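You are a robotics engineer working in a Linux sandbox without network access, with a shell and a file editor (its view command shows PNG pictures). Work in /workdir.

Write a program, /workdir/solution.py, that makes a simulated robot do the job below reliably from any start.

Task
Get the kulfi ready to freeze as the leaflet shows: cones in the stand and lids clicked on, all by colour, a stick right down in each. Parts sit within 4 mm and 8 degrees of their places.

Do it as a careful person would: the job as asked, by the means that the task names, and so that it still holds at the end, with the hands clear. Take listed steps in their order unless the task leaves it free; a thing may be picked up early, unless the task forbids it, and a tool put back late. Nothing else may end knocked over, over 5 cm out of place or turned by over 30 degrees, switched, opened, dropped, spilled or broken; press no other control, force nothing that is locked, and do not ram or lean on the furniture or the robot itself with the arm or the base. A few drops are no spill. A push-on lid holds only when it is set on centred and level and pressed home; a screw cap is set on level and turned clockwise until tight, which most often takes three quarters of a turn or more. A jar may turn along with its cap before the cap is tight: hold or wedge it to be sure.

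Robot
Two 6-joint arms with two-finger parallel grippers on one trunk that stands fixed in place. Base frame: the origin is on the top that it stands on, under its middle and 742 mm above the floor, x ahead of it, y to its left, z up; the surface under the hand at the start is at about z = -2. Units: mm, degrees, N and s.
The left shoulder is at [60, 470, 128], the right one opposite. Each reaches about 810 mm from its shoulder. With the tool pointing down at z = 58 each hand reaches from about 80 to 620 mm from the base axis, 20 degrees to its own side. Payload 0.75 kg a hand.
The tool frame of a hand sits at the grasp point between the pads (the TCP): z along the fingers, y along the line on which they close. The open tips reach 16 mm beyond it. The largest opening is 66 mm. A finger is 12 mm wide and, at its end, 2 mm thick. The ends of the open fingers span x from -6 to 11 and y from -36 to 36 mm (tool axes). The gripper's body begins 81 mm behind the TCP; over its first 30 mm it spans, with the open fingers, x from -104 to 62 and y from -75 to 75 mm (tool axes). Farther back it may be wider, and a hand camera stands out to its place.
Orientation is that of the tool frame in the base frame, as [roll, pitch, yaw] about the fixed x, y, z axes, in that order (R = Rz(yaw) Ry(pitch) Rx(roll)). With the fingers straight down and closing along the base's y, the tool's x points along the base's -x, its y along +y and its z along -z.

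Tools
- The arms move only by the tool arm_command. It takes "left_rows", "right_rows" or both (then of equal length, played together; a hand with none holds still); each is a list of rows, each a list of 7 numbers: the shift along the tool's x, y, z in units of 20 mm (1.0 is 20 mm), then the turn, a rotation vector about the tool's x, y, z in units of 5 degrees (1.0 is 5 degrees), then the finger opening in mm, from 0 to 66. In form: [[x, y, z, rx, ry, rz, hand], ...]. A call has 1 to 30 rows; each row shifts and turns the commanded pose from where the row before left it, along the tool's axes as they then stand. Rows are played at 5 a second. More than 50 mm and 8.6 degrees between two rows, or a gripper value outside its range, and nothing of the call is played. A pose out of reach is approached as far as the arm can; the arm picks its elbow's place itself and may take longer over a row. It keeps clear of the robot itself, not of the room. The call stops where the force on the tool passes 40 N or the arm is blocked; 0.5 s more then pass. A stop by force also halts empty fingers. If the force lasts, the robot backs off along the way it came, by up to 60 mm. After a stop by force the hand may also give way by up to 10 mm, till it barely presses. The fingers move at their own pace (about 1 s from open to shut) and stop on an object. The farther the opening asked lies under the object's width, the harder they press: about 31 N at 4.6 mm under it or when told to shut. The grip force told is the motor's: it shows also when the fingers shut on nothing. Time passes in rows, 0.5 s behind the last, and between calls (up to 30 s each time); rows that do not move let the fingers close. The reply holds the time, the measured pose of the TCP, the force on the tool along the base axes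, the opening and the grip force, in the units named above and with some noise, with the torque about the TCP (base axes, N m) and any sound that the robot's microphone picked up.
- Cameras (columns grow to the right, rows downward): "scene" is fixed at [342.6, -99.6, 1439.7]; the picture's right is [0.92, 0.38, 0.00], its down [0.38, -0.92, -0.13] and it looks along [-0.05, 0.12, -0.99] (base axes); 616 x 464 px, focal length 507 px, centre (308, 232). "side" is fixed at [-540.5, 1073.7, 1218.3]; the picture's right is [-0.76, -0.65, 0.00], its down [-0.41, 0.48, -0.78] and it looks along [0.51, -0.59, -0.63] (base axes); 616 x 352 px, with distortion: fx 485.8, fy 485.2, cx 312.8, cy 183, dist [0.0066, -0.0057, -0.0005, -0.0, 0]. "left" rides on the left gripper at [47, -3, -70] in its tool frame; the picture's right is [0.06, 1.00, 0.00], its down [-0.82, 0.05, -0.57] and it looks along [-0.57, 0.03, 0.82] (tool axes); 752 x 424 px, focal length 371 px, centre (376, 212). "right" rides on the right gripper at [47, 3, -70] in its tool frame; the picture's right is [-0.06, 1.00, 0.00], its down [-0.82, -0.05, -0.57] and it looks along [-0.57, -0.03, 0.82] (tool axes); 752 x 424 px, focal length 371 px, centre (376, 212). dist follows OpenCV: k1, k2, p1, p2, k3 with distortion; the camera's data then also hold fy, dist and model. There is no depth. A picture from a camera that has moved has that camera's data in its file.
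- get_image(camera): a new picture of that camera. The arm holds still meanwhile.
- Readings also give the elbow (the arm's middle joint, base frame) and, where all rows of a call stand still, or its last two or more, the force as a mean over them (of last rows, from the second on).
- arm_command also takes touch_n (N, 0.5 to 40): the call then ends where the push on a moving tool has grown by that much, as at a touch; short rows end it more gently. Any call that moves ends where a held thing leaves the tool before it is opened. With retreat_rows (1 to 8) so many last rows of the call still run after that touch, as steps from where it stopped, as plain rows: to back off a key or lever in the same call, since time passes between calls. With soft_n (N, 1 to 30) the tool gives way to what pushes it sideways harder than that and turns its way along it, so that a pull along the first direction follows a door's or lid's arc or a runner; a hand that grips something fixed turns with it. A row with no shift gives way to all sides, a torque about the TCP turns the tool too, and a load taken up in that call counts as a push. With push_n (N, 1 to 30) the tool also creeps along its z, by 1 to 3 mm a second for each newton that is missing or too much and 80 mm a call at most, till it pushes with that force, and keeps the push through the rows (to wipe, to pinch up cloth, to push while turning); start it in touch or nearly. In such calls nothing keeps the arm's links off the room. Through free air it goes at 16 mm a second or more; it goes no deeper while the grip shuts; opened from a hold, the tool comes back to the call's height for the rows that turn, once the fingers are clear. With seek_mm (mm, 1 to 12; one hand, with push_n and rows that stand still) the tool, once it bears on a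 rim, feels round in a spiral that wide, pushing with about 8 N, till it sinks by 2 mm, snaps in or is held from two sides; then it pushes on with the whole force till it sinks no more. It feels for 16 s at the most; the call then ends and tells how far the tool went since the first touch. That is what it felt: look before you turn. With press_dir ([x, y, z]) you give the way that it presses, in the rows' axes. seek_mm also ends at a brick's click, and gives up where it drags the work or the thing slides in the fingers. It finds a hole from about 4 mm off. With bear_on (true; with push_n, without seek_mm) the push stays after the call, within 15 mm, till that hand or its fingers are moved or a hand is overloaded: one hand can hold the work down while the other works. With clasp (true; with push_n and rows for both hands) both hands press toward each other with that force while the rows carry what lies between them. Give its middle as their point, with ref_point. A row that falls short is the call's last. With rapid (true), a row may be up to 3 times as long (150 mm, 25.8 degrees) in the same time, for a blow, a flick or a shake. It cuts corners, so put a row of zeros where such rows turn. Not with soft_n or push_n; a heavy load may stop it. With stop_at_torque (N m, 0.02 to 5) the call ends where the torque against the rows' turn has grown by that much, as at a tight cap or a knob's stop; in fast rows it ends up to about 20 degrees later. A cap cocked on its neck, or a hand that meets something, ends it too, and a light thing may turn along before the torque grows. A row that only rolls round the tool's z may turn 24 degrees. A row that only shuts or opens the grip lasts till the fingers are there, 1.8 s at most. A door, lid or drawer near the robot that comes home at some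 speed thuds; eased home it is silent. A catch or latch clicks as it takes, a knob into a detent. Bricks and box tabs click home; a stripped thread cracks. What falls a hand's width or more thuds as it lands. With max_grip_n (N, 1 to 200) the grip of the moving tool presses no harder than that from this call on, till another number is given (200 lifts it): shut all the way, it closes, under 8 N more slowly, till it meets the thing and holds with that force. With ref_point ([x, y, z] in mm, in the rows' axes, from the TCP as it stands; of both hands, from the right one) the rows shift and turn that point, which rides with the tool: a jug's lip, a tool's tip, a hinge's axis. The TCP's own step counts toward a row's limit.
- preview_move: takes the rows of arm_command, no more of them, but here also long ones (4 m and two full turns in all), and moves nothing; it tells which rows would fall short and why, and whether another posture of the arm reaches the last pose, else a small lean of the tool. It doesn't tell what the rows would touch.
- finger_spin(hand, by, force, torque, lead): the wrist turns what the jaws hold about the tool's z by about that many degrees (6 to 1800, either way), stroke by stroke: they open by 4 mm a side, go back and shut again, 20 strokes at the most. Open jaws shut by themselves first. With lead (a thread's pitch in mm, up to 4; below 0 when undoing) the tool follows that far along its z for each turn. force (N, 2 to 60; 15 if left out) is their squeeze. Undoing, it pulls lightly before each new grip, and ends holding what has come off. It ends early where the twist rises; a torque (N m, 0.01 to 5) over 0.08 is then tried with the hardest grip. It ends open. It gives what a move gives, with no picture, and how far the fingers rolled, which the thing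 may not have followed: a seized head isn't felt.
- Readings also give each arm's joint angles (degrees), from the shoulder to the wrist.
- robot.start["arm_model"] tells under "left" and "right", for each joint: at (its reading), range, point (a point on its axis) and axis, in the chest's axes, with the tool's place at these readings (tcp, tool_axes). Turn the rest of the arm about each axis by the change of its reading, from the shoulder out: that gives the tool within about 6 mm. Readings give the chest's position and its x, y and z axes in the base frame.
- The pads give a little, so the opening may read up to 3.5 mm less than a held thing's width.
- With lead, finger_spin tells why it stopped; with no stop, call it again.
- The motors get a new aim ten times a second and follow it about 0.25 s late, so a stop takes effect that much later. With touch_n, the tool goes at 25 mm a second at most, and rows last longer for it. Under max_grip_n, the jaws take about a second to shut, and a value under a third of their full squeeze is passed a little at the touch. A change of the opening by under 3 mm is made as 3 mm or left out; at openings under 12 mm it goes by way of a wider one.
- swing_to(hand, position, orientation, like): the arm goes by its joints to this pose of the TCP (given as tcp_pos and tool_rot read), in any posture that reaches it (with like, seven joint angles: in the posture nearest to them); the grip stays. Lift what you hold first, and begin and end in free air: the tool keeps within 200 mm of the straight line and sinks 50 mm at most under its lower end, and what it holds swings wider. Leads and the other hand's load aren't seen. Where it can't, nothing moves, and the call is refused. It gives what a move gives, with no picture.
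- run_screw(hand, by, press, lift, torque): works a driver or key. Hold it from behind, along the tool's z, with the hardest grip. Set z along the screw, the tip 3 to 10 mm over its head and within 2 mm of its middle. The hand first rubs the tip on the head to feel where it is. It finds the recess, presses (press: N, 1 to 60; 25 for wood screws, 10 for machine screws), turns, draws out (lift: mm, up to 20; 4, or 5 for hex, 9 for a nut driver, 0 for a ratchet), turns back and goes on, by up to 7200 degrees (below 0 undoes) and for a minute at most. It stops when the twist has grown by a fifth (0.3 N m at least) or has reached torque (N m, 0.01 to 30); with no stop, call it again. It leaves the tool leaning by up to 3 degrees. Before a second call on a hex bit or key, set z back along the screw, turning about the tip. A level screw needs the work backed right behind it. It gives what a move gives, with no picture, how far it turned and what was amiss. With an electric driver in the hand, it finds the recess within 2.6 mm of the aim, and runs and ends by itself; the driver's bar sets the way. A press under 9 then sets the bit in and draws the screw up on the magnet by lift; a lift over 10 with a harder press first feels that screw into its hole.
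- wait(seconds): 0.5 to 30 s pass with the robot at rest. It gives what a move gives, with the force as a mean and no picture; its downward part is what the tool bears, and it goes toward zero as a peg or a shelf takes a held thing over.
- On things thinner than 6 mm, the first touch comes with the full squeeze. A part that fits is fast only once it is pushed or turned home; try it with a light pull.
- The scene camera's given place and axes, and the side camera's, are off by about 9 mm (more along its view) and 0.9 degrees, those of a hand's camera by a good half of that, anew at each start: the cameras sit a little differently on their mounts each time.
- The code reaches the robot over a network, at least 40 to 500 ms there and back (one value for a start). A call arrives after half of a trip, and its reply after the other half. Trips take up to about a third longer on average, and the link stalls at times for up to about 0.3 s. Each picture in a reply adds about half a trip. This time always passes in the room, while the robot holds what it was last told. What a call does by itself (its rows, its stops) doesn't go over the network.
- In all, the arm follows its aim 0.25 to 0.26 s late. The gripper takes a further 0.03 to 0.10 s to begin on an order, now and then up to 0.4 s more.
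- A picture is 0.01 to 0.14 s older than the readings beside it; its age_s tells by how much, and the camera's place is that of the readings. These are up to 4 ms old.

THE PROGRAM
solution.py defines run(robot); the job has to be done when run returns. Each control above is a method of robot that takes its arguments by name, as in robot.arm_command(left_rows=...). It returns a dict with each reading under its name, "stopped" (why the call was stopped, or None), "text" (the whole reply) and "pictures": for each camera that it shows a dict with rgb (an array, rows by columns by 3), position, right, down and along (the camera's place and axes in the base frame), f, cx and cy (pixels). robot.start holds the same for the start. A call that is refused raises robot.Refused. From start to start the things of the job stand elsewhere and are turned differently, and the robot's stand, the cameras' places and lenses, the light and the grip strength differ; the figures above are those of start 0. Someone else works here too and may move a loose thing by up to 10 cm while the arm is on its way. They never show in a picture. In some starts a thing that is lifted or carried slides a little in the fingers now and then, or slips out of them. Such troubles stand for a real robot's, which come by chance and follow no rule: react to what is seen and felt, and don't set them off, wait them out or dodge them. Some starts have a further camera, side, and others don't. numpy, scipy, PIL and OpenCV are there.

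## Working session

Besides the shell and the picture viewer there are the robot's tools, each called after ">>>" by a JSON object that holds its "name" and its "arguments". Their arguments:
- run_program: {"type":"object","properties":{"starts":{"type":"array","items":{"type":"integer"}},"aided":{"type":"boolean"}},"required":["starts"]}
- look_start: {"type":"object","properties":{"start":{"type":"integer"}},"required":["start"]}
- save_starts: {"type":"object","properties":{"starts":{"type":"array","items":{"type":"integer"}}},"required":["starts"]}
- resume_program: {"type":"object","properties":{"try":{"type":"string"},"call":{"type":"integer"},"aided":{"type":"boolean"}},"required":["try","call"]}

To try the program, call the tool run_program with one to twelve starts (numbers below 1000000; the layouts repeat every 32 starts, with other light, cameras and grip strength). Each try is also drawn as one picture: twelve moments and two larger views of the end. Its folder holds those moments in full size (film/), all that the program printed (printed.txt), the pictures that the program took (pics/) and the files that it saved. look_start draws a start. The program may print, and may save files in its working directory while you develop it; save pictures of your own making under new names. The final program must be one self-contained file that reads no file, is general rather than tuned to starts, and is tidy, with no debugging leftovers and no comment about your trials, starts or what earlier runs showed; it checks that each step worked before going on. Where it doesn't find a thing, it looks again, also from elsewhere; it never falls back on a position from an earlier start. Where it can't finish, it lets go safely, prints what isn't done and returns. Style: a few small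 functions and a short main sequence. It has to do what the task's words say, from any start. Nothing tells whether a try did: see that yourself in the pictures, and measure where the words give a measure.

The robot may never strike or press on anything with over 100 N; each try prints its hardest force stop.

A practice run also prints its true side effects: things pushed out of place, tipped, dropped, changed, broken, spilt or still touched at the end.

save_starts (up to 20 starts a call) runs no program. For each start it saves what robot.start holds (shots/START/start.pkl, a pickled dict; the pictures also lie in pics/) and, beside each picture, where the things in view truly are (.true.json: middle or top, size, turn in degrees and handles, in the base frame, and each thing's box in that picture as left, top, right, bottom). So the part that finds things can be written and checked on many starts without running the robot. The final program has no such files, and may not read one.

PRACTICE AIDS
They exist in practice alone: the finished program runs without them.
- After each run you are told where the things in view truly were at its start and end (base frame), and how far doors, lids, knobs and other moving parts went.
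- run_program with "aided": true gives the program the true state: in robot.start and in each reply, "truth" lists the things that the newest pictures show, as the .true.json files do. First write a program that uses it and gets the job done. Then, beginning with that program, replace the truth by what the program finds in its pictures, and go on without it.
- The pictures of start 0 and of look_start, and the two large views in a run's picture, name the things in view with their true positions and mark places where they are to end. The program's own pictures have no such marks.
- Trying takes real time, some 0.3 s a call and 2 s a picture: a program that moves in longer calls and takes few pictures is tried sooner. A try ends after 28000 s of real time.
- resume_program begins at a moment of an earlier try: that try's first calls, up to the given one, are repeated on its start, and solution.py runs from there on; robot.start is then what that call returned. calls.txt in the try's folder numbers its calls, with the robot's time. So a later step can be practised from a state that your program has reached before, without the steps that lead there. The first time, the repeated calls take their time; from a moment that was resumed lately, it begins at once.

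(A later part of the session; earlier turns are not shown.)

```bash
cd /workdir && ls && cat mk.sh && wc -l src/* && cat src/a_geo.py src/b_vis.py
```

```text
dev
mk.sh
pics
runs
shots
solution.py
src
src_old
start0
#!/bin/bash
# mk.sh [experiment] : development build; mk.sh final : clean build
cd /workdir
if [ "$1" = final ]; then cat src/*.py > solution.py; else cat src/*.py $1 dev/hook.py > solution.py; fi
python -c "import solution" && wc -l solution.py
  137 src/a_geo.py
  236 src/b_vis.py
  293 src/c_arm.py
  445 src/d_job.py
 1111 total
"""Kulfi job: cones into the stand, lids clicked on, a stick down in each, all by colour."""
from contextlib import suppress
from copy import copy
from dataclasses import dataclass, replace
from itertools import combinations, product

import cv2
import numpy as np
from scipy.optimize import linear_sum_assignment
from scipy.spatial.distance import cdist
from scipy.spatial.transform import Rotation

# ---------------------------------------------------------------- geometry (mm, degrees)

X, Y, Z = np.eye(3)
inv = np.linalg.inv


def norm(v):
    return np.linalg.norm(v, axis=-1)


def unit(v):
    return v / np.maximum(norm(v), 1e-9)[..., None]


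def shift(p):
    """Pose (or stack of poses) that moves by p."""
    p = np.asarray(p, float)
    pose = np.tile(np.eye(4), p.shape[:-1] + (1, 1))
    pose[..., :3, 3] = p
    return pose


def turn(axis, angle):
    """Pose (or stack of poses) that turns about axis 0, 1 or 2."""
    a, i, j = np.radians(angle), (axis + 1) % 3, (axis + 2) % 3
    pose = np.tile(np.eye(4), np.shape(a) + (1, 1))
    pose[..., i, i] = pose[..., j, j] = np.cos(a)
    pose[..., j, i], pose[..., i, j] = np.sin(a), -np.sin(a)
    return pose


def to_pose(step):
    """Pose of a shift and a rotation vector."""
    step = np.array(step, float)
    pose = shift(step[..., :3])
    pose[..., :3, :3] = Rotation.from_rotvec(step[..., 3:], degrees=True).as_matrix()
    return pose


def to_step(pose):
    spin = Rotation.from_matrix(pose[..., :3, :3]).as_rotvec(degrees=True)
    return np.concatenate([pose[..., :3, 3], spin], -1)


def apply(pose, points):
    points = np.asarray(points, float)
    if points.ndim == 1:
        return pose[..., :3, :3] @ points + pose[..., :3, 3]
    return points @ np.swapaxes(pose[..., :3, :3], -1, -2) + pose[..., None, :3, 3]


def along(axis, origin):
    """Pose with its z on the axis and its y level."""
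    z = unit(axis)
    return shift(origin) @ turn(2, heading(z)) @ turn(1, np.degrees(np.arccos(np.clip(z[..., 2], -1, 1))))


def heading(v):
    return np.degrees(np.arctan2(v[..., 1], v[..., 0]))


def lean(pose):
    return np.degrees(np.arccos(np.clip(pose[..., 2, 2], -1, 1)))


def grid(*axes):
    return [a.ravel() for a in np.meshgrid(*axes, indexing="ij")]


# ---------------------------------------------------------------- arm model

LOW = np.array([-175, -104, 22, -175, 12, -175.0])
HIGH = np.array([175, 70, 160, 175, 126, 175.0])
UPPER_ARM, CRANK, FOREARM, HAND = 305.85, 11.23, 300.0, 199.75
FRICTION = np.array([0.15, 0.55, 0.39, 0.16, 0.2, 0.18])  # how far short of its command each joint stops
SAG = np.array([0, 0.2, 0.09, 0.6, 0.3, 0])  # degrees for each N m of the arm's weight
STIFFNESS = np.array([43, 265, 227, 78, 37, 10])  # N m for each radian
# Expected size of an arm's errors: camera mount, joint zeros, footing, give under gravity.
ERROR_SIZE = np.r_[6, 6, 6, 0.4, 0.4, 0.4, 2, 1.5, 1.5, 3, 3, 3, 4, 4, 3, 0.4, 0.4, 0.05, 0.3, 0.5, 0.5]


def forward(q):
    """Elbow, wrist and tool poses, seen from the shoulder."""
    q = np.moveaxis(q, -1, 0)
    elbow = turn(2, q[0]) @ turn(1, q[1] + CRANK) @ shift(UPPER_ARM * Z)
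    wrist = elbow @ turn(1, q[2] - CRANK) @ shift(FOREARM * Z)
    return elbow, wrist, wrist @ turn(2, q[3]) @ turn(1, q[4]) @ turn(2, q[5]) @ shift(HAND * Z)


def inverse(tool):
    """Joint angles for tool poses seen from the shoulder; out of reach, the elbow is under its limit."""
    wrist = apply(tool, -HAND * Z)
    cos = np.clip((norm(wrist) ** 2 - UPPER_ARM ** 2 - FOREARM ** 2) / (2 * UPPER_ARM * FOREARM), -1, 1)
    bend = np.arccos(cos)
    upper = np.arctan2(norm(wrist[..., :2]), wrist[..., 2]) - np.arctan2(FOREARM * np.sin(bend), UPPER_ARM + FOREARM * cos)
    m = turn(1, -np.degrees(upper + bend)) @ turn(2, -heading(wrist)) @ tool
    q = [np.radians(heading(wrist)), upper, bend, np.arctan2(m[..., 1, 2], m[..., 0, 2]),
         np.arccos(np.clip(m[..., 2, 2], -1, 1)), np.arctan2(m[..., 2, 1], -m[..., 2, 0])]
    return np.degrees(np.stack(q, -1)) + [0, -CRANK, CRANK, 0, 0, 0]


def load(q):
    """The torque of the arm's weight on each joint."""
    a = np.radians(np.moveaxis(q, -1, 0))
    sin, cos = np.sin(a[1] + a[2]), np.cos(a[1] + a[2])
    elbow = 3.5 * sin + 0.7 * (cos * np.cos(a[3]) * np.sin(a[4]) + sin * np.cos(a[4]))
    return np.stack([0 * sin, elbow + 5.9 * np.sin(a[1] + 0.2), elbow, -0.7 * sin * np.sin(a[3]) * np.sin(a[4]),
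                     0.7 * (cos * np.sin(a[4]) + sin * np.cos(a[3]) * np.cos(a[4])), 0 * sin], -1)


def joint_error(q, errors):
    """How far the links truly stand from the motors' readings."""
    return errors[6:12] + (load(q) - [0, 5, 3.5, 0, 0, 0]) * np.r_[0, errors[17:], 0]


def command(q, ways=0):
    """What to command for the joints to reach these readings, each coming in its way (-1 to 1)."""
    torque = load(q)
    return q + ways * (FRICTION + np.abs(torque) * [0, 0.09, 0, 0, 0, 0]) - SAG * torque


def pressing(q, force):
    """What to add to a command for the tool to press down with that force."""
    levers = (forward(q + np.eye(6) * np.degrees(1e-3))[2] - forward(q)[2])[:, 2, 3]
    return np.degrees(-force * levers / STIFFNESS)


def solve(residual, sizes, rounds=4):
    """Values of about the given sizes that make the residual small, heeding outliers little."""
    x, steps = np.zeros(len(sizes)), np.eye(len(sizes))
    for _ in range(rounds):
        r = residual(x * sizes)
        slope = np.array([(residual((x + 1e-3 * step) * sizes) - r) / 1e-3 for step in steps])
        weight = 1 / (1 + (r / max(1, 2 * np.median(np.abs(np.r_[r, 0])))) ** 2)
        x -= np.linalg.solve(slope * weight @ slope.T + steps, slope * weight @ r + x)
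    return x * sizes


# ---------------------------------------------------------------- the parts

HUES = {"blue": -139, "pink": -15, "green": 114, "brown": 22, "orange": 24}
WOOD_HUE = 36
HOLES = dict(zip(HUES, np.array([[-77.5, 29.9, 0], [-38.75, -34.9, 0], [0, 29.9, 0], [38.75, -34.9, 0], [77.5, 29.9, 0]])))
STAND_SIZE = np.array([230, 150, 54.0])
PROFILES = {  # round the outside of each turned part, from below: radius, height, whether a line shows there
    "ring": [(40, -1.5, 0), (25.1, -1.5, 1), (25, 0, 0), (19.3, 0, 0), (18.6, -3.5, 0), (20, -3.5, 0)],
    "cone": [(0, 0, 0), (12.4, 0, 1), (19.2, 60.5, 1), (20.1, 69.6, 1), (19.7, 85, 0), (19.4, 76.8, 1), (5.65, 76.8, 1), (3.6, 72, 0)],
    "lid": [(0, 0, 0), (23.6, 0, 1), (23.4, 15.7, 1), (7.7, 15.7, 1), (7.6, 22, 1), (5.4, 22, 1), (4, 17, 0)],
    "stick": [(0, 0, 0), (1.9, 0, 0), (3, 2.2, 0), (3, 132.8, 0), (1.9, 135, 0), (0, 135, 0)],
}
ROUND = turn(2, np.arange(3.75, 360, 7.5))[:, :3, 0]
MIDDLE = {"stand": 0, "ring": 0, "cone": 70, "lid": 11, "stick": 110}


@dataclass(eq=False)
class Thing:
    kind: str
    colour: str
    pose: np.ndarray
    support: float = 0.0  # the share of its outline that the pictures bear out
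    sunk: float = 0.0  # how much of its height is hidden in what it stands in
    done: bool = False

    @property
    def middle(self):
        return apply(self.pose, MIDDLE[self.kind] * Z)

    @property
    def upright(self):
        return lean(self.pose) < 45

    @property
    def surface(self):
        return apply(self.pose, np.concatenate([ROUND * r + Z * max(z, self.sunk) for r, z, _ in PROFILES[self.kind][1:]]))


def outline(kind, eye):
    """Places and directions of the edges of a part, seen from eye, all in its own frame."""
    if kind == "stand":
        return np.concatenate([outline("ring", eye - hole) + np.r_[hole, 0, 0, 0] for hole in HOLES.values()])
    r, z, line = np.array(PROFILES[kind], float).T
    dr, dz = np.diff(r), np.diff(z)
    out = apply(turn(2, heading(eye)), ROUND)
    facing = dz[:, None] * (out @ eye - r[:-1, None]) - (dr * (eye[2] - z[:-1]))[:, None] > 0
    edges, lip = [], np.flatnonzero(z == z.max())[-1]
    for i in range(1, len(r) - 1):
        convex = dr[i - 1] * dz[i] > dz[i - 1] * dr[i]
        seen = (facing[i - 1] != facing[i]) & convex | facing[i - 1] & facing[i] & bool(line[i])
        if i > lip:
            share = (z[lip] - z[i]) / max(eye[2] - z[i], 1)
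            seen &= norm((r[i] * out * (1 - share) + eye * share)[:, :2]) < r[lip]
        edges.append(np.c_[r[i] * out + z[i] * Z, np.cross(Z, out)][seen][::2 if 4 < r[i] < 10 else 1])
    for i in np.flatnonzero(dz > 5):
        cos = (r[i] + dr[i] / dz[i] * (eye[2] - z[i])) / max(norm(eye[:2]), 1e-6)
        for sign in (-1, 1) if abs(cos) < 1 else ():
            ends = np.outer(r[i:i + 2], turn(2, heading(eye) + sign * np.degrees(np.arccos(cos)))[:3, 0]) + np.outer(z[i:i + 2], Z)
            edges.append([[*p, *unit(ends[1] - ends[0])] for p in np.linspace(*ends, int(dz[i] / 3) + 2)[1:-1]])
    return np.concatenate(edges)


# ---------------------------------------------------------------- pictures

OPPONENT = np.float32([[0.25, 0.25, 0.25], [1, -0.5, -0.5], [0, 0.866, -0.866]])
LOOSE = np.array([5, 5, 5, 4, 4, 4.0])  # how far a fit may shift a thing, and turn it about its own axes
LEVEL = np.array([3, 3, 0.2, 0.2, 0.2, 0])


def sample(image, pixels):
    if not pixels.size:
        return np.zeros(pixels.shape[:2] + image.shape[2:])
    return cv2.remap(image, np.float32(pixels), None, cv2.INTER_LINEAR, borderValue=(np.nan,) * 3)


class View:
    """A hand camera's picture in brightness and two colour axes, with the fingers blanked."""

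    def __init__(self, picture, camera, hands, zoom=1):
        self.rgb = cv2.resize(picture["rgb"], None, fx=zoom, fy=zoom, interpolation=cv2.INTER_AREA)
        self.camera, self.eye = camera, camera[:3, 3]
        self.f, self.centre = picture["f"] * zoom, np.array([picture["cx"], picture["cy"]]) * zoom - 0.5
        self.image = cv2.GaussianBlur(np.float32(self.rgb), (0, 0), 0.7) @ OPPONENT.T
        dark = np.uint8(cv2.blur(self.rgb, (3, 3)).max(2) < 75)
        fingers = np.zeros_like(dark)
        for (tool, opening), side in product(hands, (-1, 1)):
            corners = [[x, side * (opening / 2 + y), z] for z, wide, thick in ((19, 9, 6), (-25, 15, 30), (-45, 18, 48))
                       for x in (-wide, wide) for y in (-3, thick)]
            cv2.fillConvexPoly(fingers, cv2.convexHull(np.int32(self.project(apply(tool, corners)))), 1)
        self.image[cv2.dilate(fingers & dark, np.ones((5, 5), np.uint8)) > 0] = np.nan
        gx, gy = (cv2.Sobel(self.image, -1, *order, scale=1 / 8) for order in ((1, 0), (0, 1)))
        xx, xy, yy = (gx * gx).sum(2), (gx * gy).sum(2), (gy * gy).sum(2)
        self.grain = np.dstack([xx - yy, 2 * xy]) / (xx + yy + 12)[..., None]  # edge direction, as a doubled angle

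    def project(self, points, shifts=None):
        """Pixels of the points; with shifts, of each point under each shift."""
        local = (points - self.eye) @ self.camera[:3, :3]
        x, y, z = local.T if shifts is None else np.float32(local).T[..., None] + np.float32(shifts @ self.camera[:3, :3]).T[:, None]
        scale = self.f / np.maximum(z, 1)
        return np.stack([x * scale + float(self.centre[0]), y * scale + float(self.centre[1])], -1)

    def past(self, things, wanted):
        """This view with all that stands in front of the wanted thing blanked."""
        view, hidden = copy(self), np.zeros(self.rgb.shape[:2], np.uint8)
        for thing in things:
            if norm(thing.middle - self.eye) < norm(wanted.middle - self.eye) and apply(inv(self.camera), thing.middle)[2] > 70:
                cv2.fillConvexPoly(hidden, cv2.convexHull(np.int32(self.project(thing.surface))), 1)
        hidden = cv2.dilate(hidden, np.ones((3, 3), np.uint8))
        view.image, view.grain = (np.where(hidden[..., None], np.float32("nan"), layer) for layer in (self.image, self.grain))
        return view

    def paint(self, thing, shifts):
        """Picture values round the thing's coloured face."""
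        (r0, z0, _), (r1, z1, _) = PROFILES[thing.kind][2:4]
        points = apply(thing.pose, ROUND[::3] * (r0 + r1) / 2 + Z * (z0 + z1) / 2)
        normals = unit(ROUND[::3] * (z1 - z0) - Z * (r1 - r0)) @ thing.pose[:3, :3].T
        return sample(self.image, self.project(points[(unit(self.eye - points) * normals).sum(1) > 0.2], shifts))

    def expect(self, thing):
        """The thing's edge points in the room, and their normals in the picture."""
        edges = outline(thing.kind, apply(inv(thing.pose), self.eye))
        edges = edges[edges[:, 2] > thing.sunk] if thing.sunk else edges
        points, ahead = apply(thing.pose, edges[:, :3]), apply(thing.pose, edges[:, :3] + edges[:, 3:])
        return points, unit(self.project(ahead) - self.project(points))[:, ::-1] * [1, -1]

    def agreement(self, pixels, normals):
        """1 where an edge with that normal runs, about 0 elsewhere, nan out of sight."""
        grain, (nx, ny) = sample(self.grain, pixels), normals.T[..., None]
        return grain[..., 0] * (nx * nx - ny * ny) + grain[..., 1] * 2 * nx * ny

    def match(self, thing, reach, offset):
        """Edge points with the pixels and normals of the edges found near them, and how many were in sight."""
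        points, normals = self.expect(thing)
        pixels, steps = self.project(points) + offset, np.arange(-reach - 1, reach + 1.1, 0.5)
        lines = pixels[:, None] + normals[:, None] * steps[:, None]
        strip, agree = sample(self.image, lines), self.agreement(lines, normals)[:, 2:-2]
        slope = norm(strip[:, 2:] - strip[:, :-2])
        a, b, c = slope[:, :-2], slope[:, 1:-1], slope[:, 2:]
        merit = np.where((b >= a) & (b > c) & (agree > 0.2), np.sqrt(b) / (1 + (2 * steps[2:-2] / reach) ** 2), 0)
        found = np.flatnonzero(merit.any(1))
        best = found, merit.argmax(1)[found]
        peak = steps[2:-2][best[1]] + (a - c)[best] / (a - 2 * b + c)[best] / 4
        return points[found], pixels[found] + normals[found] * peak[:, None], normals[found], np.isfinite(agree).all(1).sum()


def fit(thing, views, freedom, reaches=(6, 4, 3, 2)):
    """The thing, moved to where its outline lies on the edges in the views; each view may be a little off."""
    thing, offsets = replace(thing), np.zeros((len(views), 2))
    start, pivot = thing.pose, shift(MIDDLE[thing.kind] * Z)

    def posed(x):
        return shift(x[:3]) @ start @ pivot @ to_pose([0, 0, 0, *x[3:6]]) @ inv(pivot)

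    def misses(x):
        moved = posed(x) @ inv(thing.pose)
        return np.concatenate([((view.project(apply(moved, points)) + offset - pixels) * normals).sum(1) / 0.6
                               for view, offset, (points, pixels, normals, _) in zip(views, x[6:].reshape(-1, 2), matches)])

    for reach in reaches:
        matches = [view.match(thing, reach, offset) for view, offset in zip(views, offsets)]
        x = solve(misses, np.r_[freedom, [1.0 * (len(views) > 1)] * offsets.size])
        thing.support = np.sum(np.abs(misses(x)) < 1.7) / (sum(match[3] for match in matches) + 15)
        thing.pose, offsets = posed(x), x[6:].reshape(-1, 2)
    return thing


def sweep(thing, views, half):
    """The thing, slid level by up to half to the places where the views show its outline with a colour in it."""
    ticks = np.arange(-half, half + 0.1, 1 if half < 20 else 2)
    shifts, (score, count) = np.c_[*grid(ticks, ticks, 0)], np.zeros((2, len(ticks), len(ticks)))
    light, a, b = np.concatenate([view.paint(thing, shifts) for view in views]).T
    coloured = (a * a + b * b > (10 + 0.2 * light) ** 2).sum(1) > 0.4 * np.isfinite(light).sum(1)
    coloured |= half < 20 or (thing.kind == "cone" and thing.upright)
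    for view in views if coloured.any() else ():
        (points, normals), part = view.expect(thing), np.zeros_like(score)
        agree = view.agreement(view.project(points[::2], shifts[coloured]), normals[::2])
        part.flat[coloured] = np.nansum(agree, 0)
        count.flat[coloured] += np.isfinite(agree).sum(0)
        score += 0.3 * part + 0.7 * cv2.dilate(part, np.ones((3, 3)))
    score *= (count > 0) / (count + 20)
    peaks = np.flatnonzero((score == cv2.dilate(score, np.ones((9, 9)))) & (score > 0.1))
    return [replace(thing, pose=shift(shifts[i]) @ thing.pose, support=score.flat[i]) for i in peaks]


def shade(thing, views):
    """Brightness, strength and hue of the colour that the views show on the thing."""
    values = np.concatenate([view.paint(thing, np.zeros((1, 3)))[:, 0] for view in views])
    colour = np.nanmedian(np.r_[values, [[0, 0, 0]]], 0)
    return colour[0], norm(colour[1:]), heading(colour[1:])


def distinct(things, gap, lever=0):
    """The things, the clearest first, without those within gap of a clearer one, so far along their axes."""
    kept = {}
    for thing in sorted(things, key=lambda thing: -thing.support)[:300]:
        place = thing.middle + lever * thing.pose[:3, 2]
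        if all(norm(place - other) > gap for other in kept.values()):
            kept[thing] = place
    return [*kept]


def search(rests, views, centre, half, freedom=LOOSE):
    """What the views show within half of the centre, lying about like one of the rests; the clearest first."""
    count = int(np.ceil(half / 36))
    ticks = (np.arange(count) * 2 + 1) * half / count - half
    rough = [thing for tile in np.c_[*grid(ticks, ticks, 0)] + centre for rest in rests for thing in
             sweep(replace(rest, pose=shift((tile - rest.middle) * [1, 1, 0]) @ rest.pose), views, half / count + 1)]
    likely = distinct(rough, 3)[:5 * count] + distinct(rough, 3, -100)[1:6]
    return distinct([fit(thing, views, freedom) for thing in likely], 25)


def find_stand(view, near, half):
    """The stand, from at least two of the rings whose hues can't be mistaken."""
    levels = [Thing("ring", None, shift(near + rise * Z)) for rise in range(-50, 51, 20)]
    rings = [replace(ring, colour=colour) for ring in search(levels, [view], near, half + 85, 2 * LOOSE)
             for colour in ("blue", "pink", "green") if ring.support > 0.5 and abs(shade(ring, [view])[2] - HUES[colour]) < 22]
    stands = []
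    for a, b in combinations(rings[:4], 2):
        holes, pixels = [HOLES[a.colour], HOLES[b.colour]], view.project(np.array([a.middle, b.middle]))
        pose = shift(a.middle) @ turn(2, heading(b.middle - a.middle) - heading(holes[1] - holes[0])) @ shift(-holes[0])
        x = solve(lambda x: (view.project(apply(pose @ to_pose(x), holes)) - pixels).ravel(), 2 * LOOSE)
        stands.append(fit(Thing("stand", None, pose @ to_pose(x)), [view], 2 * LOOSE, (6, 5, 4, 3, 2)))
    return max((stand for stand in stands if stand.support > 0.75), key=lambda stand: stand.support, default=None)
```

```bash
cd /workdir && cat src/c_arm.py
```

```text
# ---------------------------------------------------------------- keeping clear

BLOCKED = 1000  # the cost of a posture that can't be taken
BODY = np.array([[x, y, -101, 20] for x, y in [(0, -55), (0, -30), (0, 0), (0, 30), (0, 55), (30, 0)]]
                + [[x, y, -100, 22] for x in (-32, -58, -84) for y in (-10, 10)]
                + [[51, 0, -77, 15], [-60, 0, -130, 35], [0, 0, -140, 42], [0, 0, -200, 42]], float)


def hand_balls(opening):
    """Balls (x, y, z, radius) in the tool frame that fill the hand, the fingertips first."""
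    finger = [(3, 1, 13, 3), (3, 3, 5, 4.5), (3, 5, -5, 6), (3, 8, -18, 9), (2, 12, -36, 13), (0, 17, -62, 19)]
    return np.r_[[[a * x, b * (opening / 2 + y), z, r] for x, y, z, r in finger for a in (-1, 1) for b in (-1, 1)], BODY]


def bulk(kind):
    """Radius and height of a part."""
    return np.max(PROFILES[kind][1:], 0)[:2]


def outside(*excess):
    """Signed distance from a box, given how far a point lies beyond each pair of its faces."""
    return norm(np.maximum(np.stack(excess, -1), 0)) + np.minimum(np.max(excess, 0), 0)


class Room:
    """What is known of the work place."""

    def __init__(self):
        self.stand, self.things, self.surveyed = None, [], False
        self.heard, self.random = "", np.random.default_rng(0)  # heard: all replies during the present step

    @property
    def table(self):
        return self.stand.pose[2, 3] - STAND_SIZE[2] if self.stand else 0

    def parts(self, kind, colour=None):
        return [thing for thing in self.things if thing.kind == kind and colour in (None, thing.colour)]

    def parts_gap(self, points, ignore=()):
        gap = np.full(points.shape[:-1], 300.0) if self.surveyed else points[..., 2] - 135
        for thing in self.things:
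            if thing not in ignore:
                local, (radius, height) = apply(inv(thing.pose), points), bulk(thing.kind)
                gap = np.minimum(gap, outside(norm(local[..., :2]) - radius, np.abs(local[..., 2] - height / 2) - height / 2))
        if self.stand and self.stand not in ignore:
            local = apply(shift(STAND_SIZE * Z / 2) @ inv(self.stand.pose), points)
            gap = np.minimum(gap, outside(*np.moveaxis(np.abs(local) - STAND_SIZE / 2, -1, 0)))
        return gap

    def gap(self, balls, ignore):
        """Free space round each ball. The leaflet stands somewhere behind a slope, which therefore counts softly."""
        x, y, z, r = np.moveaxis(balls, -1, 0)
        table = z - self.table + np.where(r > 14, -12, 12)
        pole, wall = np.hypot(x, y) - 50, y + 565
        off_axis = np.hypot(x - 60, np.abs(y) - 470)
        feet = [outside(off_axis - 75, z - 160), outside(off_axis - np.where(r > 14, 124, 111), z - 100),
                outside(x - 150, 372 - np.abs(y), z - 15)]
        leaflet = outside(0.88 * (490 - x) + 0.47 * z, np.abs(y) - 240, z - 290) - r
        hard = np.min([self.parts_gap(balls[..., :3], ignore), table, pole, wall, *feet], 0) - r
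        return np.minimum(hard, np.maximum(leaflet, leaflet / 5 + 12))


# ---------------------------------------------------------------- moving an arm

OPEN = 66.0


class Trouble(Exception):
    """A step went wrong in a way that a fresh look and a new try may mend."""


def tool_steps(q):
    poses = forward(q)[2]
    return to_step(inv(poses[:-1]) @ poses[1:])


def row_lengths(q, pace, spin):
    """How many rows it takes from each posture to the next."""
    steps = tool_steps(q)
    return np.maximum(norm(steps[:, :3]) / pace, norm(steps[:, 3:]) / spin)


def cheapest(cost):
    if cost.min() >= BLOCKED:
        raise Trouble("the arm has no room there")
    return cost.argmin()


class Arm:
    def __init__(self, robot, hand, room):
        self.robot, self.hand, self.room, self.other = robot, hand, room, None
        self.side = 1 if hand == "left" else -1
        self.shoulder = np.array([60, 470 * self.side, 128.0])
        self.errors, self.opening, self.held, self.hold = np.zeros(len(ERROR_SIZE)), OPEN, None, None
        self.mishaps, self.tries = [], 0  # postures in which the present step gave trouble; tries with the present grip
        self.note(robot.start)
        self.aim = self.q - [0, 0.8, 0.4, 0, 0, 0]
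        picture = robot.start["pictures"][hand]
        camera = shift(picture["position"])
        camera[:3, :3] = np.c_[picture["right"], picture["down"], picture["along"]]
        self.mount = to_pose(to_step(inv(self.tool) @ camera))

    def note(self, reply):
        self.width = reply[self.hand + "_grip_width"]
        roll, pitch, yaw = reply[self.hand + "_tool_rot"]
        self.q = inverse(shift(reply[self.hand + "_tcp_pos"] - self.shoulder) @ turn(2, yaw) @ turn(1, pitch) @ turn(0, roll))
        if self.held:
            self.held.pose = self.tool @ self.hold

    def links(self, q, errors=None):
        """Where elbow, wrist and tool truly are at these joint readings."""
        errors = self.errors if errors is None else errors
        foot = shift(self.shoulder) @ to_pose(np.r_[errors[12:17], 0])
        return [foot @ pose for pose in forward(q + joint_error(q, errors))]

    def joints(self, tool):
        q = inverse(inv(shift(self.shoulder) @ to_pose(np.r_[self.errors[12:17], 0])) @ tool)
        return q - joint_error(q - joint_error(q, self.errors), self.errors)

    @property
    def tool(self):
        return self.links(self.q)[2]

    @property
    def lens(self):
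        return self.mount @ to_pose(self.errors[:6])

    def balls(self, q, opening):
        elbow, wrist, tool = self.links(q)
        hand = hand_balls(opening)
        if self.held:
            radius, height = bulk(self.held.kind)
            size = min(radius, 8)
            spin, z = grid(np.arange(0, 360, 60 if radius > size else 360), np.linspace(size, height - size, int(height / 18) + 1))
            hand = np.r_[hand, np.c_[apply(self.hold, turn(2, spin)[:, :3, 0] * (radius - size) + np.outer(z, Z)), 0 * z + size]]
        forearm = np.linspace(elbow[..., :3, 3], wrist[..., :3, 3], 6, False, axis=-2)
        centres = np.concatenate([apply(tool, hand[:, :3]), forearm, apply(elbow, [[-58, 0, -12]])], -2)
        radii = np.r_[hand[:, 3], 55, 50, 35, 35, 35, 35, 35]
        return np.concatenate([centres, np.broadcast_to(radii[:, None], centres[..., :1].shape)], -1)

    def clearance(self, q, opening=None, ignore=()):
        """Free space round each ball of the arm, and last how far the wrist keeps from the shoulder's axis."""
        balls = self.balls(q, self.width if opening is None else opening)
        gap = self.room.gap(balls, [self.held, *ignore])
        others = self.other.balls(self.other.q, self.other.width)
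        apart = (cdist(balls.reshape(-1, 4)[:, :3], others[:, :3]) - others[:, 3]).min(1).reshape(gap.shape)
        folded = norm(forward(q)[1][..., None, :2, 3]) - 120
        return np.concatenate([np.minimum(gap, apart - balls[..., 3] - 15), folded], -1)

    def cost(self, q, opening=None, ignore=(), berth=7):
        """How awkward postures are: near joint limits, near obstacles, twisted, or like one that failed."""
        margin = np.minimum(q - LOW, HIGH - q).min(-1)
        cost, able = np.full(len(q), 3.0 * BLOCKED), margin > 0
        if able.any():
            gap = self.clearance(q[able], opening, ignore).min(-1)
            cost[able] = (BLOCKED * (gap < berth - 7) + 17 * berth * np.exp(-np.maximum(gap, -10) / berth)
                          + 20 * np.exp(-margin[able] / 8) + np.abs(q[able, 3]) / 8)
        return cost + sum(40 * np.exp(-norm(q - mishap) / 30) for mishap in self.mishaps)

    def send(self, aims, **options):
        """Command these joint angles one after the other, in rows that are short enough."""
        aims = np.r_[[self.aim], aims]
        counts = row_lengths(aims, 40, 7).astype(int) + 1
        aims = np.concatenate([*(np.linspace(a, b, n, False) for a, b, n in zip(aims, aims[1:], counts)), aims[-1:]])
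        rows = np.c_[tool_steps(aims) / [20, 20, 20, 5, 5, 5], np.full(len(aims) - 1, self.opening)]
        for first in range(0, len(rows), 30):
            reply = self.robot.arm_command(**{self.hand + "_rows": rows[first:first + 30].round(5).tolist()}, **options)
            self.note(reply)
            self.aim = aims[:first + 31][-1]
            self.room.heard += reply["text"]
            if reply["stopped"] or "out of reach" in reply["text"]:
                self.aim = self.q.copy()
                raise Trouble(f"the {self.hand} arm fell short: {reply['stopped'] or 'out of reach'}")

    def play(self, path, push=None):
        """Follow joint readings. With a push (N, downward) the tool may touch; without, its miss corrects the aim."""
        path = np.r_[[self.q], path]
        ways = np.clip(np.diff(path, axis=0) / 0.06, -1, 1)
        aims = command(path, np.r_[0.6 * ways[:1], ways]) + np.linspace(0, pressing(path[-1], push or 0), len(path))
        self.send(np.r_[aims, aims[-1:]])
        if push is None:
            miss = self.q - path[-1]
            self.aim = self.aim + miss - 0.65 * np.clip(miss, -0.7, 0.7)

    def grip(self, opening, **options):
        self.opening = opening
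        self.send([self.aim] * 2, **options)

    def slide(self, tool, pace=10, push=None):
        """Move the tool straight to a pose."""
        step = to_step(inv(self.tool) @ tool)
        count = int(max(norm(step[:3]) / pace, norm(step[3:]) / 4, (push or 0) / 6)) + 1
        path = self.joints(self.tool @ to_pose(np.outer(np.arange(1, count + 1) / count, step)))
        self.play(np.clip(np.unwrap(np.r_[[self.q], path], period=360, axis=0)[1:], LOW - 4, HIGH + 2), push)

    def route(self, goal):
        """A short, clear way through joint space."""
        random, share = self.room.random, np.linspace(0, 1, 41)[:, None]
        best = -np.inf, None
        for spread in (0, 3, 6, 10, 15, 20, 30):
            count = 16 if spread else 1
            bends = random.normal([0, -1, -0.3, 0, 1, 0], [0.4, 0.6, 0.8, 0.5, 0.8, 0.8], (2, count, 1, 6)) * spread
            paths = (self.q + share * (goal - self.q) + bends[0] * np.minimum(share / 0.15, (1 - share) / 0.85)
                     + bends[1] * np.minimum(share / 0.85, (1 - share) / 0.15))
            paths = np.clip(paths, np.minimum(LOW, self.q), np.maximum(HIGH, self.q))
            gap, places = self.clearance(paths), forward(paths)[2][..., None, :3, 3]
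            need = np.minimum(*(gap[:, [end]] - 3 + 0.15 * norm(places - places[:, [end]]) for end in (0, -1)))
            spare = np.minimum((gap - np.minimum(need, 25)).min((1, 2)), 0) - norm(np.diff(places, axis=1)).sum((1, 2)) / 1e4
            best = max(best, (spare.max(), paths[spare.argmax()]), key=lambda entry: entry[0])
            if best[0] > -1:
                break
        if best[0] < -20:
            raise Trouble(f"the {self.hand} arm finds no clear way")
        return best[1]

    def travel(self, goal):
        path = self.route(goal)
        care = np.clip(45 / (self.clearance(path)[1:, :-1].min(1).clip(0) + 15), 1, 2)
        rows = np.r_[0, np.cumsum(care * row_lengths(path, 28, 6))]
        marks = np.linspace(0, rows[-1], int(rows[-1]) + 2)[1:]
        marks = np.r_[marks[0] / 3, marks[:-1], rows[-1] - marks[0] / 3, rows[-1]]
        self.play(np.transpose([np.interp(marks, rows, joint) for joint in path.T]))

    def park(self):
        rest = np.array([-10 * self.side, -12, 75, 0, 90, 0])
        if norm(self.q - rest) > 5:
            self.travel(rest)

    def look(self, zoom=1):
        reply = self.robot.get_image(camera=self.hand)
        self.room.heard += reply["text"]
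        return View(reply["pictures"][self.hand], self.tool @ self.lens, [(arm.tool, arm.width) for arm in (self, self.other)], zoom)

    def viewpoints(self, target, distance, way, slant, roll):
        """Postures that show the target above the fingers, from that compass way, slant and roll."""
        eye = shift(target) @ turn(2, way) @ turn(1, slant) @ shift(np.multiply.outer(distance, Z))
        return self.joints(eye @ turn(2, roll) @ turn(0, 180) @ turn(1, 22) @ shift(-self.lens[:3, 3]))

    def go_best(self, q, cost, berth=7):
        self.travel(q[cheapest(cost + self.cost(q, berth=berth) + norm(q - self.q) / 20)])

    def look_at(self, target, distance, slant=30):
        """A view of the target from about that slant."""
        ways, slants, rolls = grid(np.arange(0, 360, 15), slant + np.array([-12, 0, 12]), np.arange(-180, 180, 30))
        self.go_best(self.viewpoints(target, distance, ways, slants, rolls), np.abs(slants - slant) / 2 + np.abs(rolls) / 15)
        return self.look()


# ---------------------------------------------------------------- learning the arms' errors

def spot_stand(arm):
    for x, y in [(330, -40), (330, 60), (330, -140), (240, -40), (420, -40), (330, 0)]:
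        stand = find_stand(arm.look_at([x, y, 50], 340), np.array([x, y, 50.0]), 130)
        if stand:
            return replace(stand, pose=shift(stand.middle) @ turn(2, heading(stand.pose[:3, 0])))
    raise Trouble("the stand isn't to be seen")


def circle_stand(arm):
    """Look at the stand from all round; gives the joint readings and the stand's poses as the camera saw them."""
    random, sightings, centre = arm.room.random, [], arm.room.stand.middle
    arm.other.park()
    for twist in np.linspace(-165, 165, 14):
        q = arm.viewpoints(centre, *random.uniform([200, 0, 10, 0], [330, 360, 62, 360], (400, 4)).T)
        alike = sum(25 * np.exp(-norm(q[:, :5] - old[:5]) / 25) for old, _ in sightings)
        arm.go_best(q, np.abs(q[:, 5] - twist) + alike - np.abs(q[:, 3]) / 7)
        view = arm.look()
        seen = find_stand(view, centre, 70)
        if seen:
            sightings.append((arm.q, inv(view.camera) @ seen.pose))
    if len(sightings) < 8:
        raise Trouble("the stand was seen too seldom")
    return [*map(np.array, zip(*sightings))]


def calibrate(arm):
    """Learn where the hands, their cameras and the stand truly are, by making all sightings of the stand agree."""
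    room, arms = arm.room, (arm, arm.other)
    arm.other.park()
    room.stand = spot_stand(arm)
    sightings = [circle_stand(arm) for arm in arms]

    def misses(x):
        return np.concatenate([to_step(inv(room.stand.pose @ to_pose(x[:6])) @ arm.links(q, errors)[2] @ arm.mount @ to_pose(errors[:6]) @ seen)
                               for arm, errors, (q, seen) in zip(arms, x[6:].reshape(2, -1), sightings)])

    x = solve(lambda x: (misses(x) / [0.5, 0.5, 0.5, 0.25, 0.25, 0.12]).ravel(), np.r_[40, 40, 20, 0, 0, 8, ERROR_SIZE, ERROR_SIZE], 15)
    if np.mean(norm(misses(x)[:, :3]) < 2.5) < 0.85:
        raise Trouble("the sightings of the stand don't agree")
    room.stand.pose, (arm.errors, arm.other.errors) = room.stand.pose @ to_pose(x[:6]), x[6:].reshape(2, -1)
    room.things = [Thing("ring", colour, room.stand.pose @ shift(hole), done=True) for colour, hole in HOLES.items()]
```

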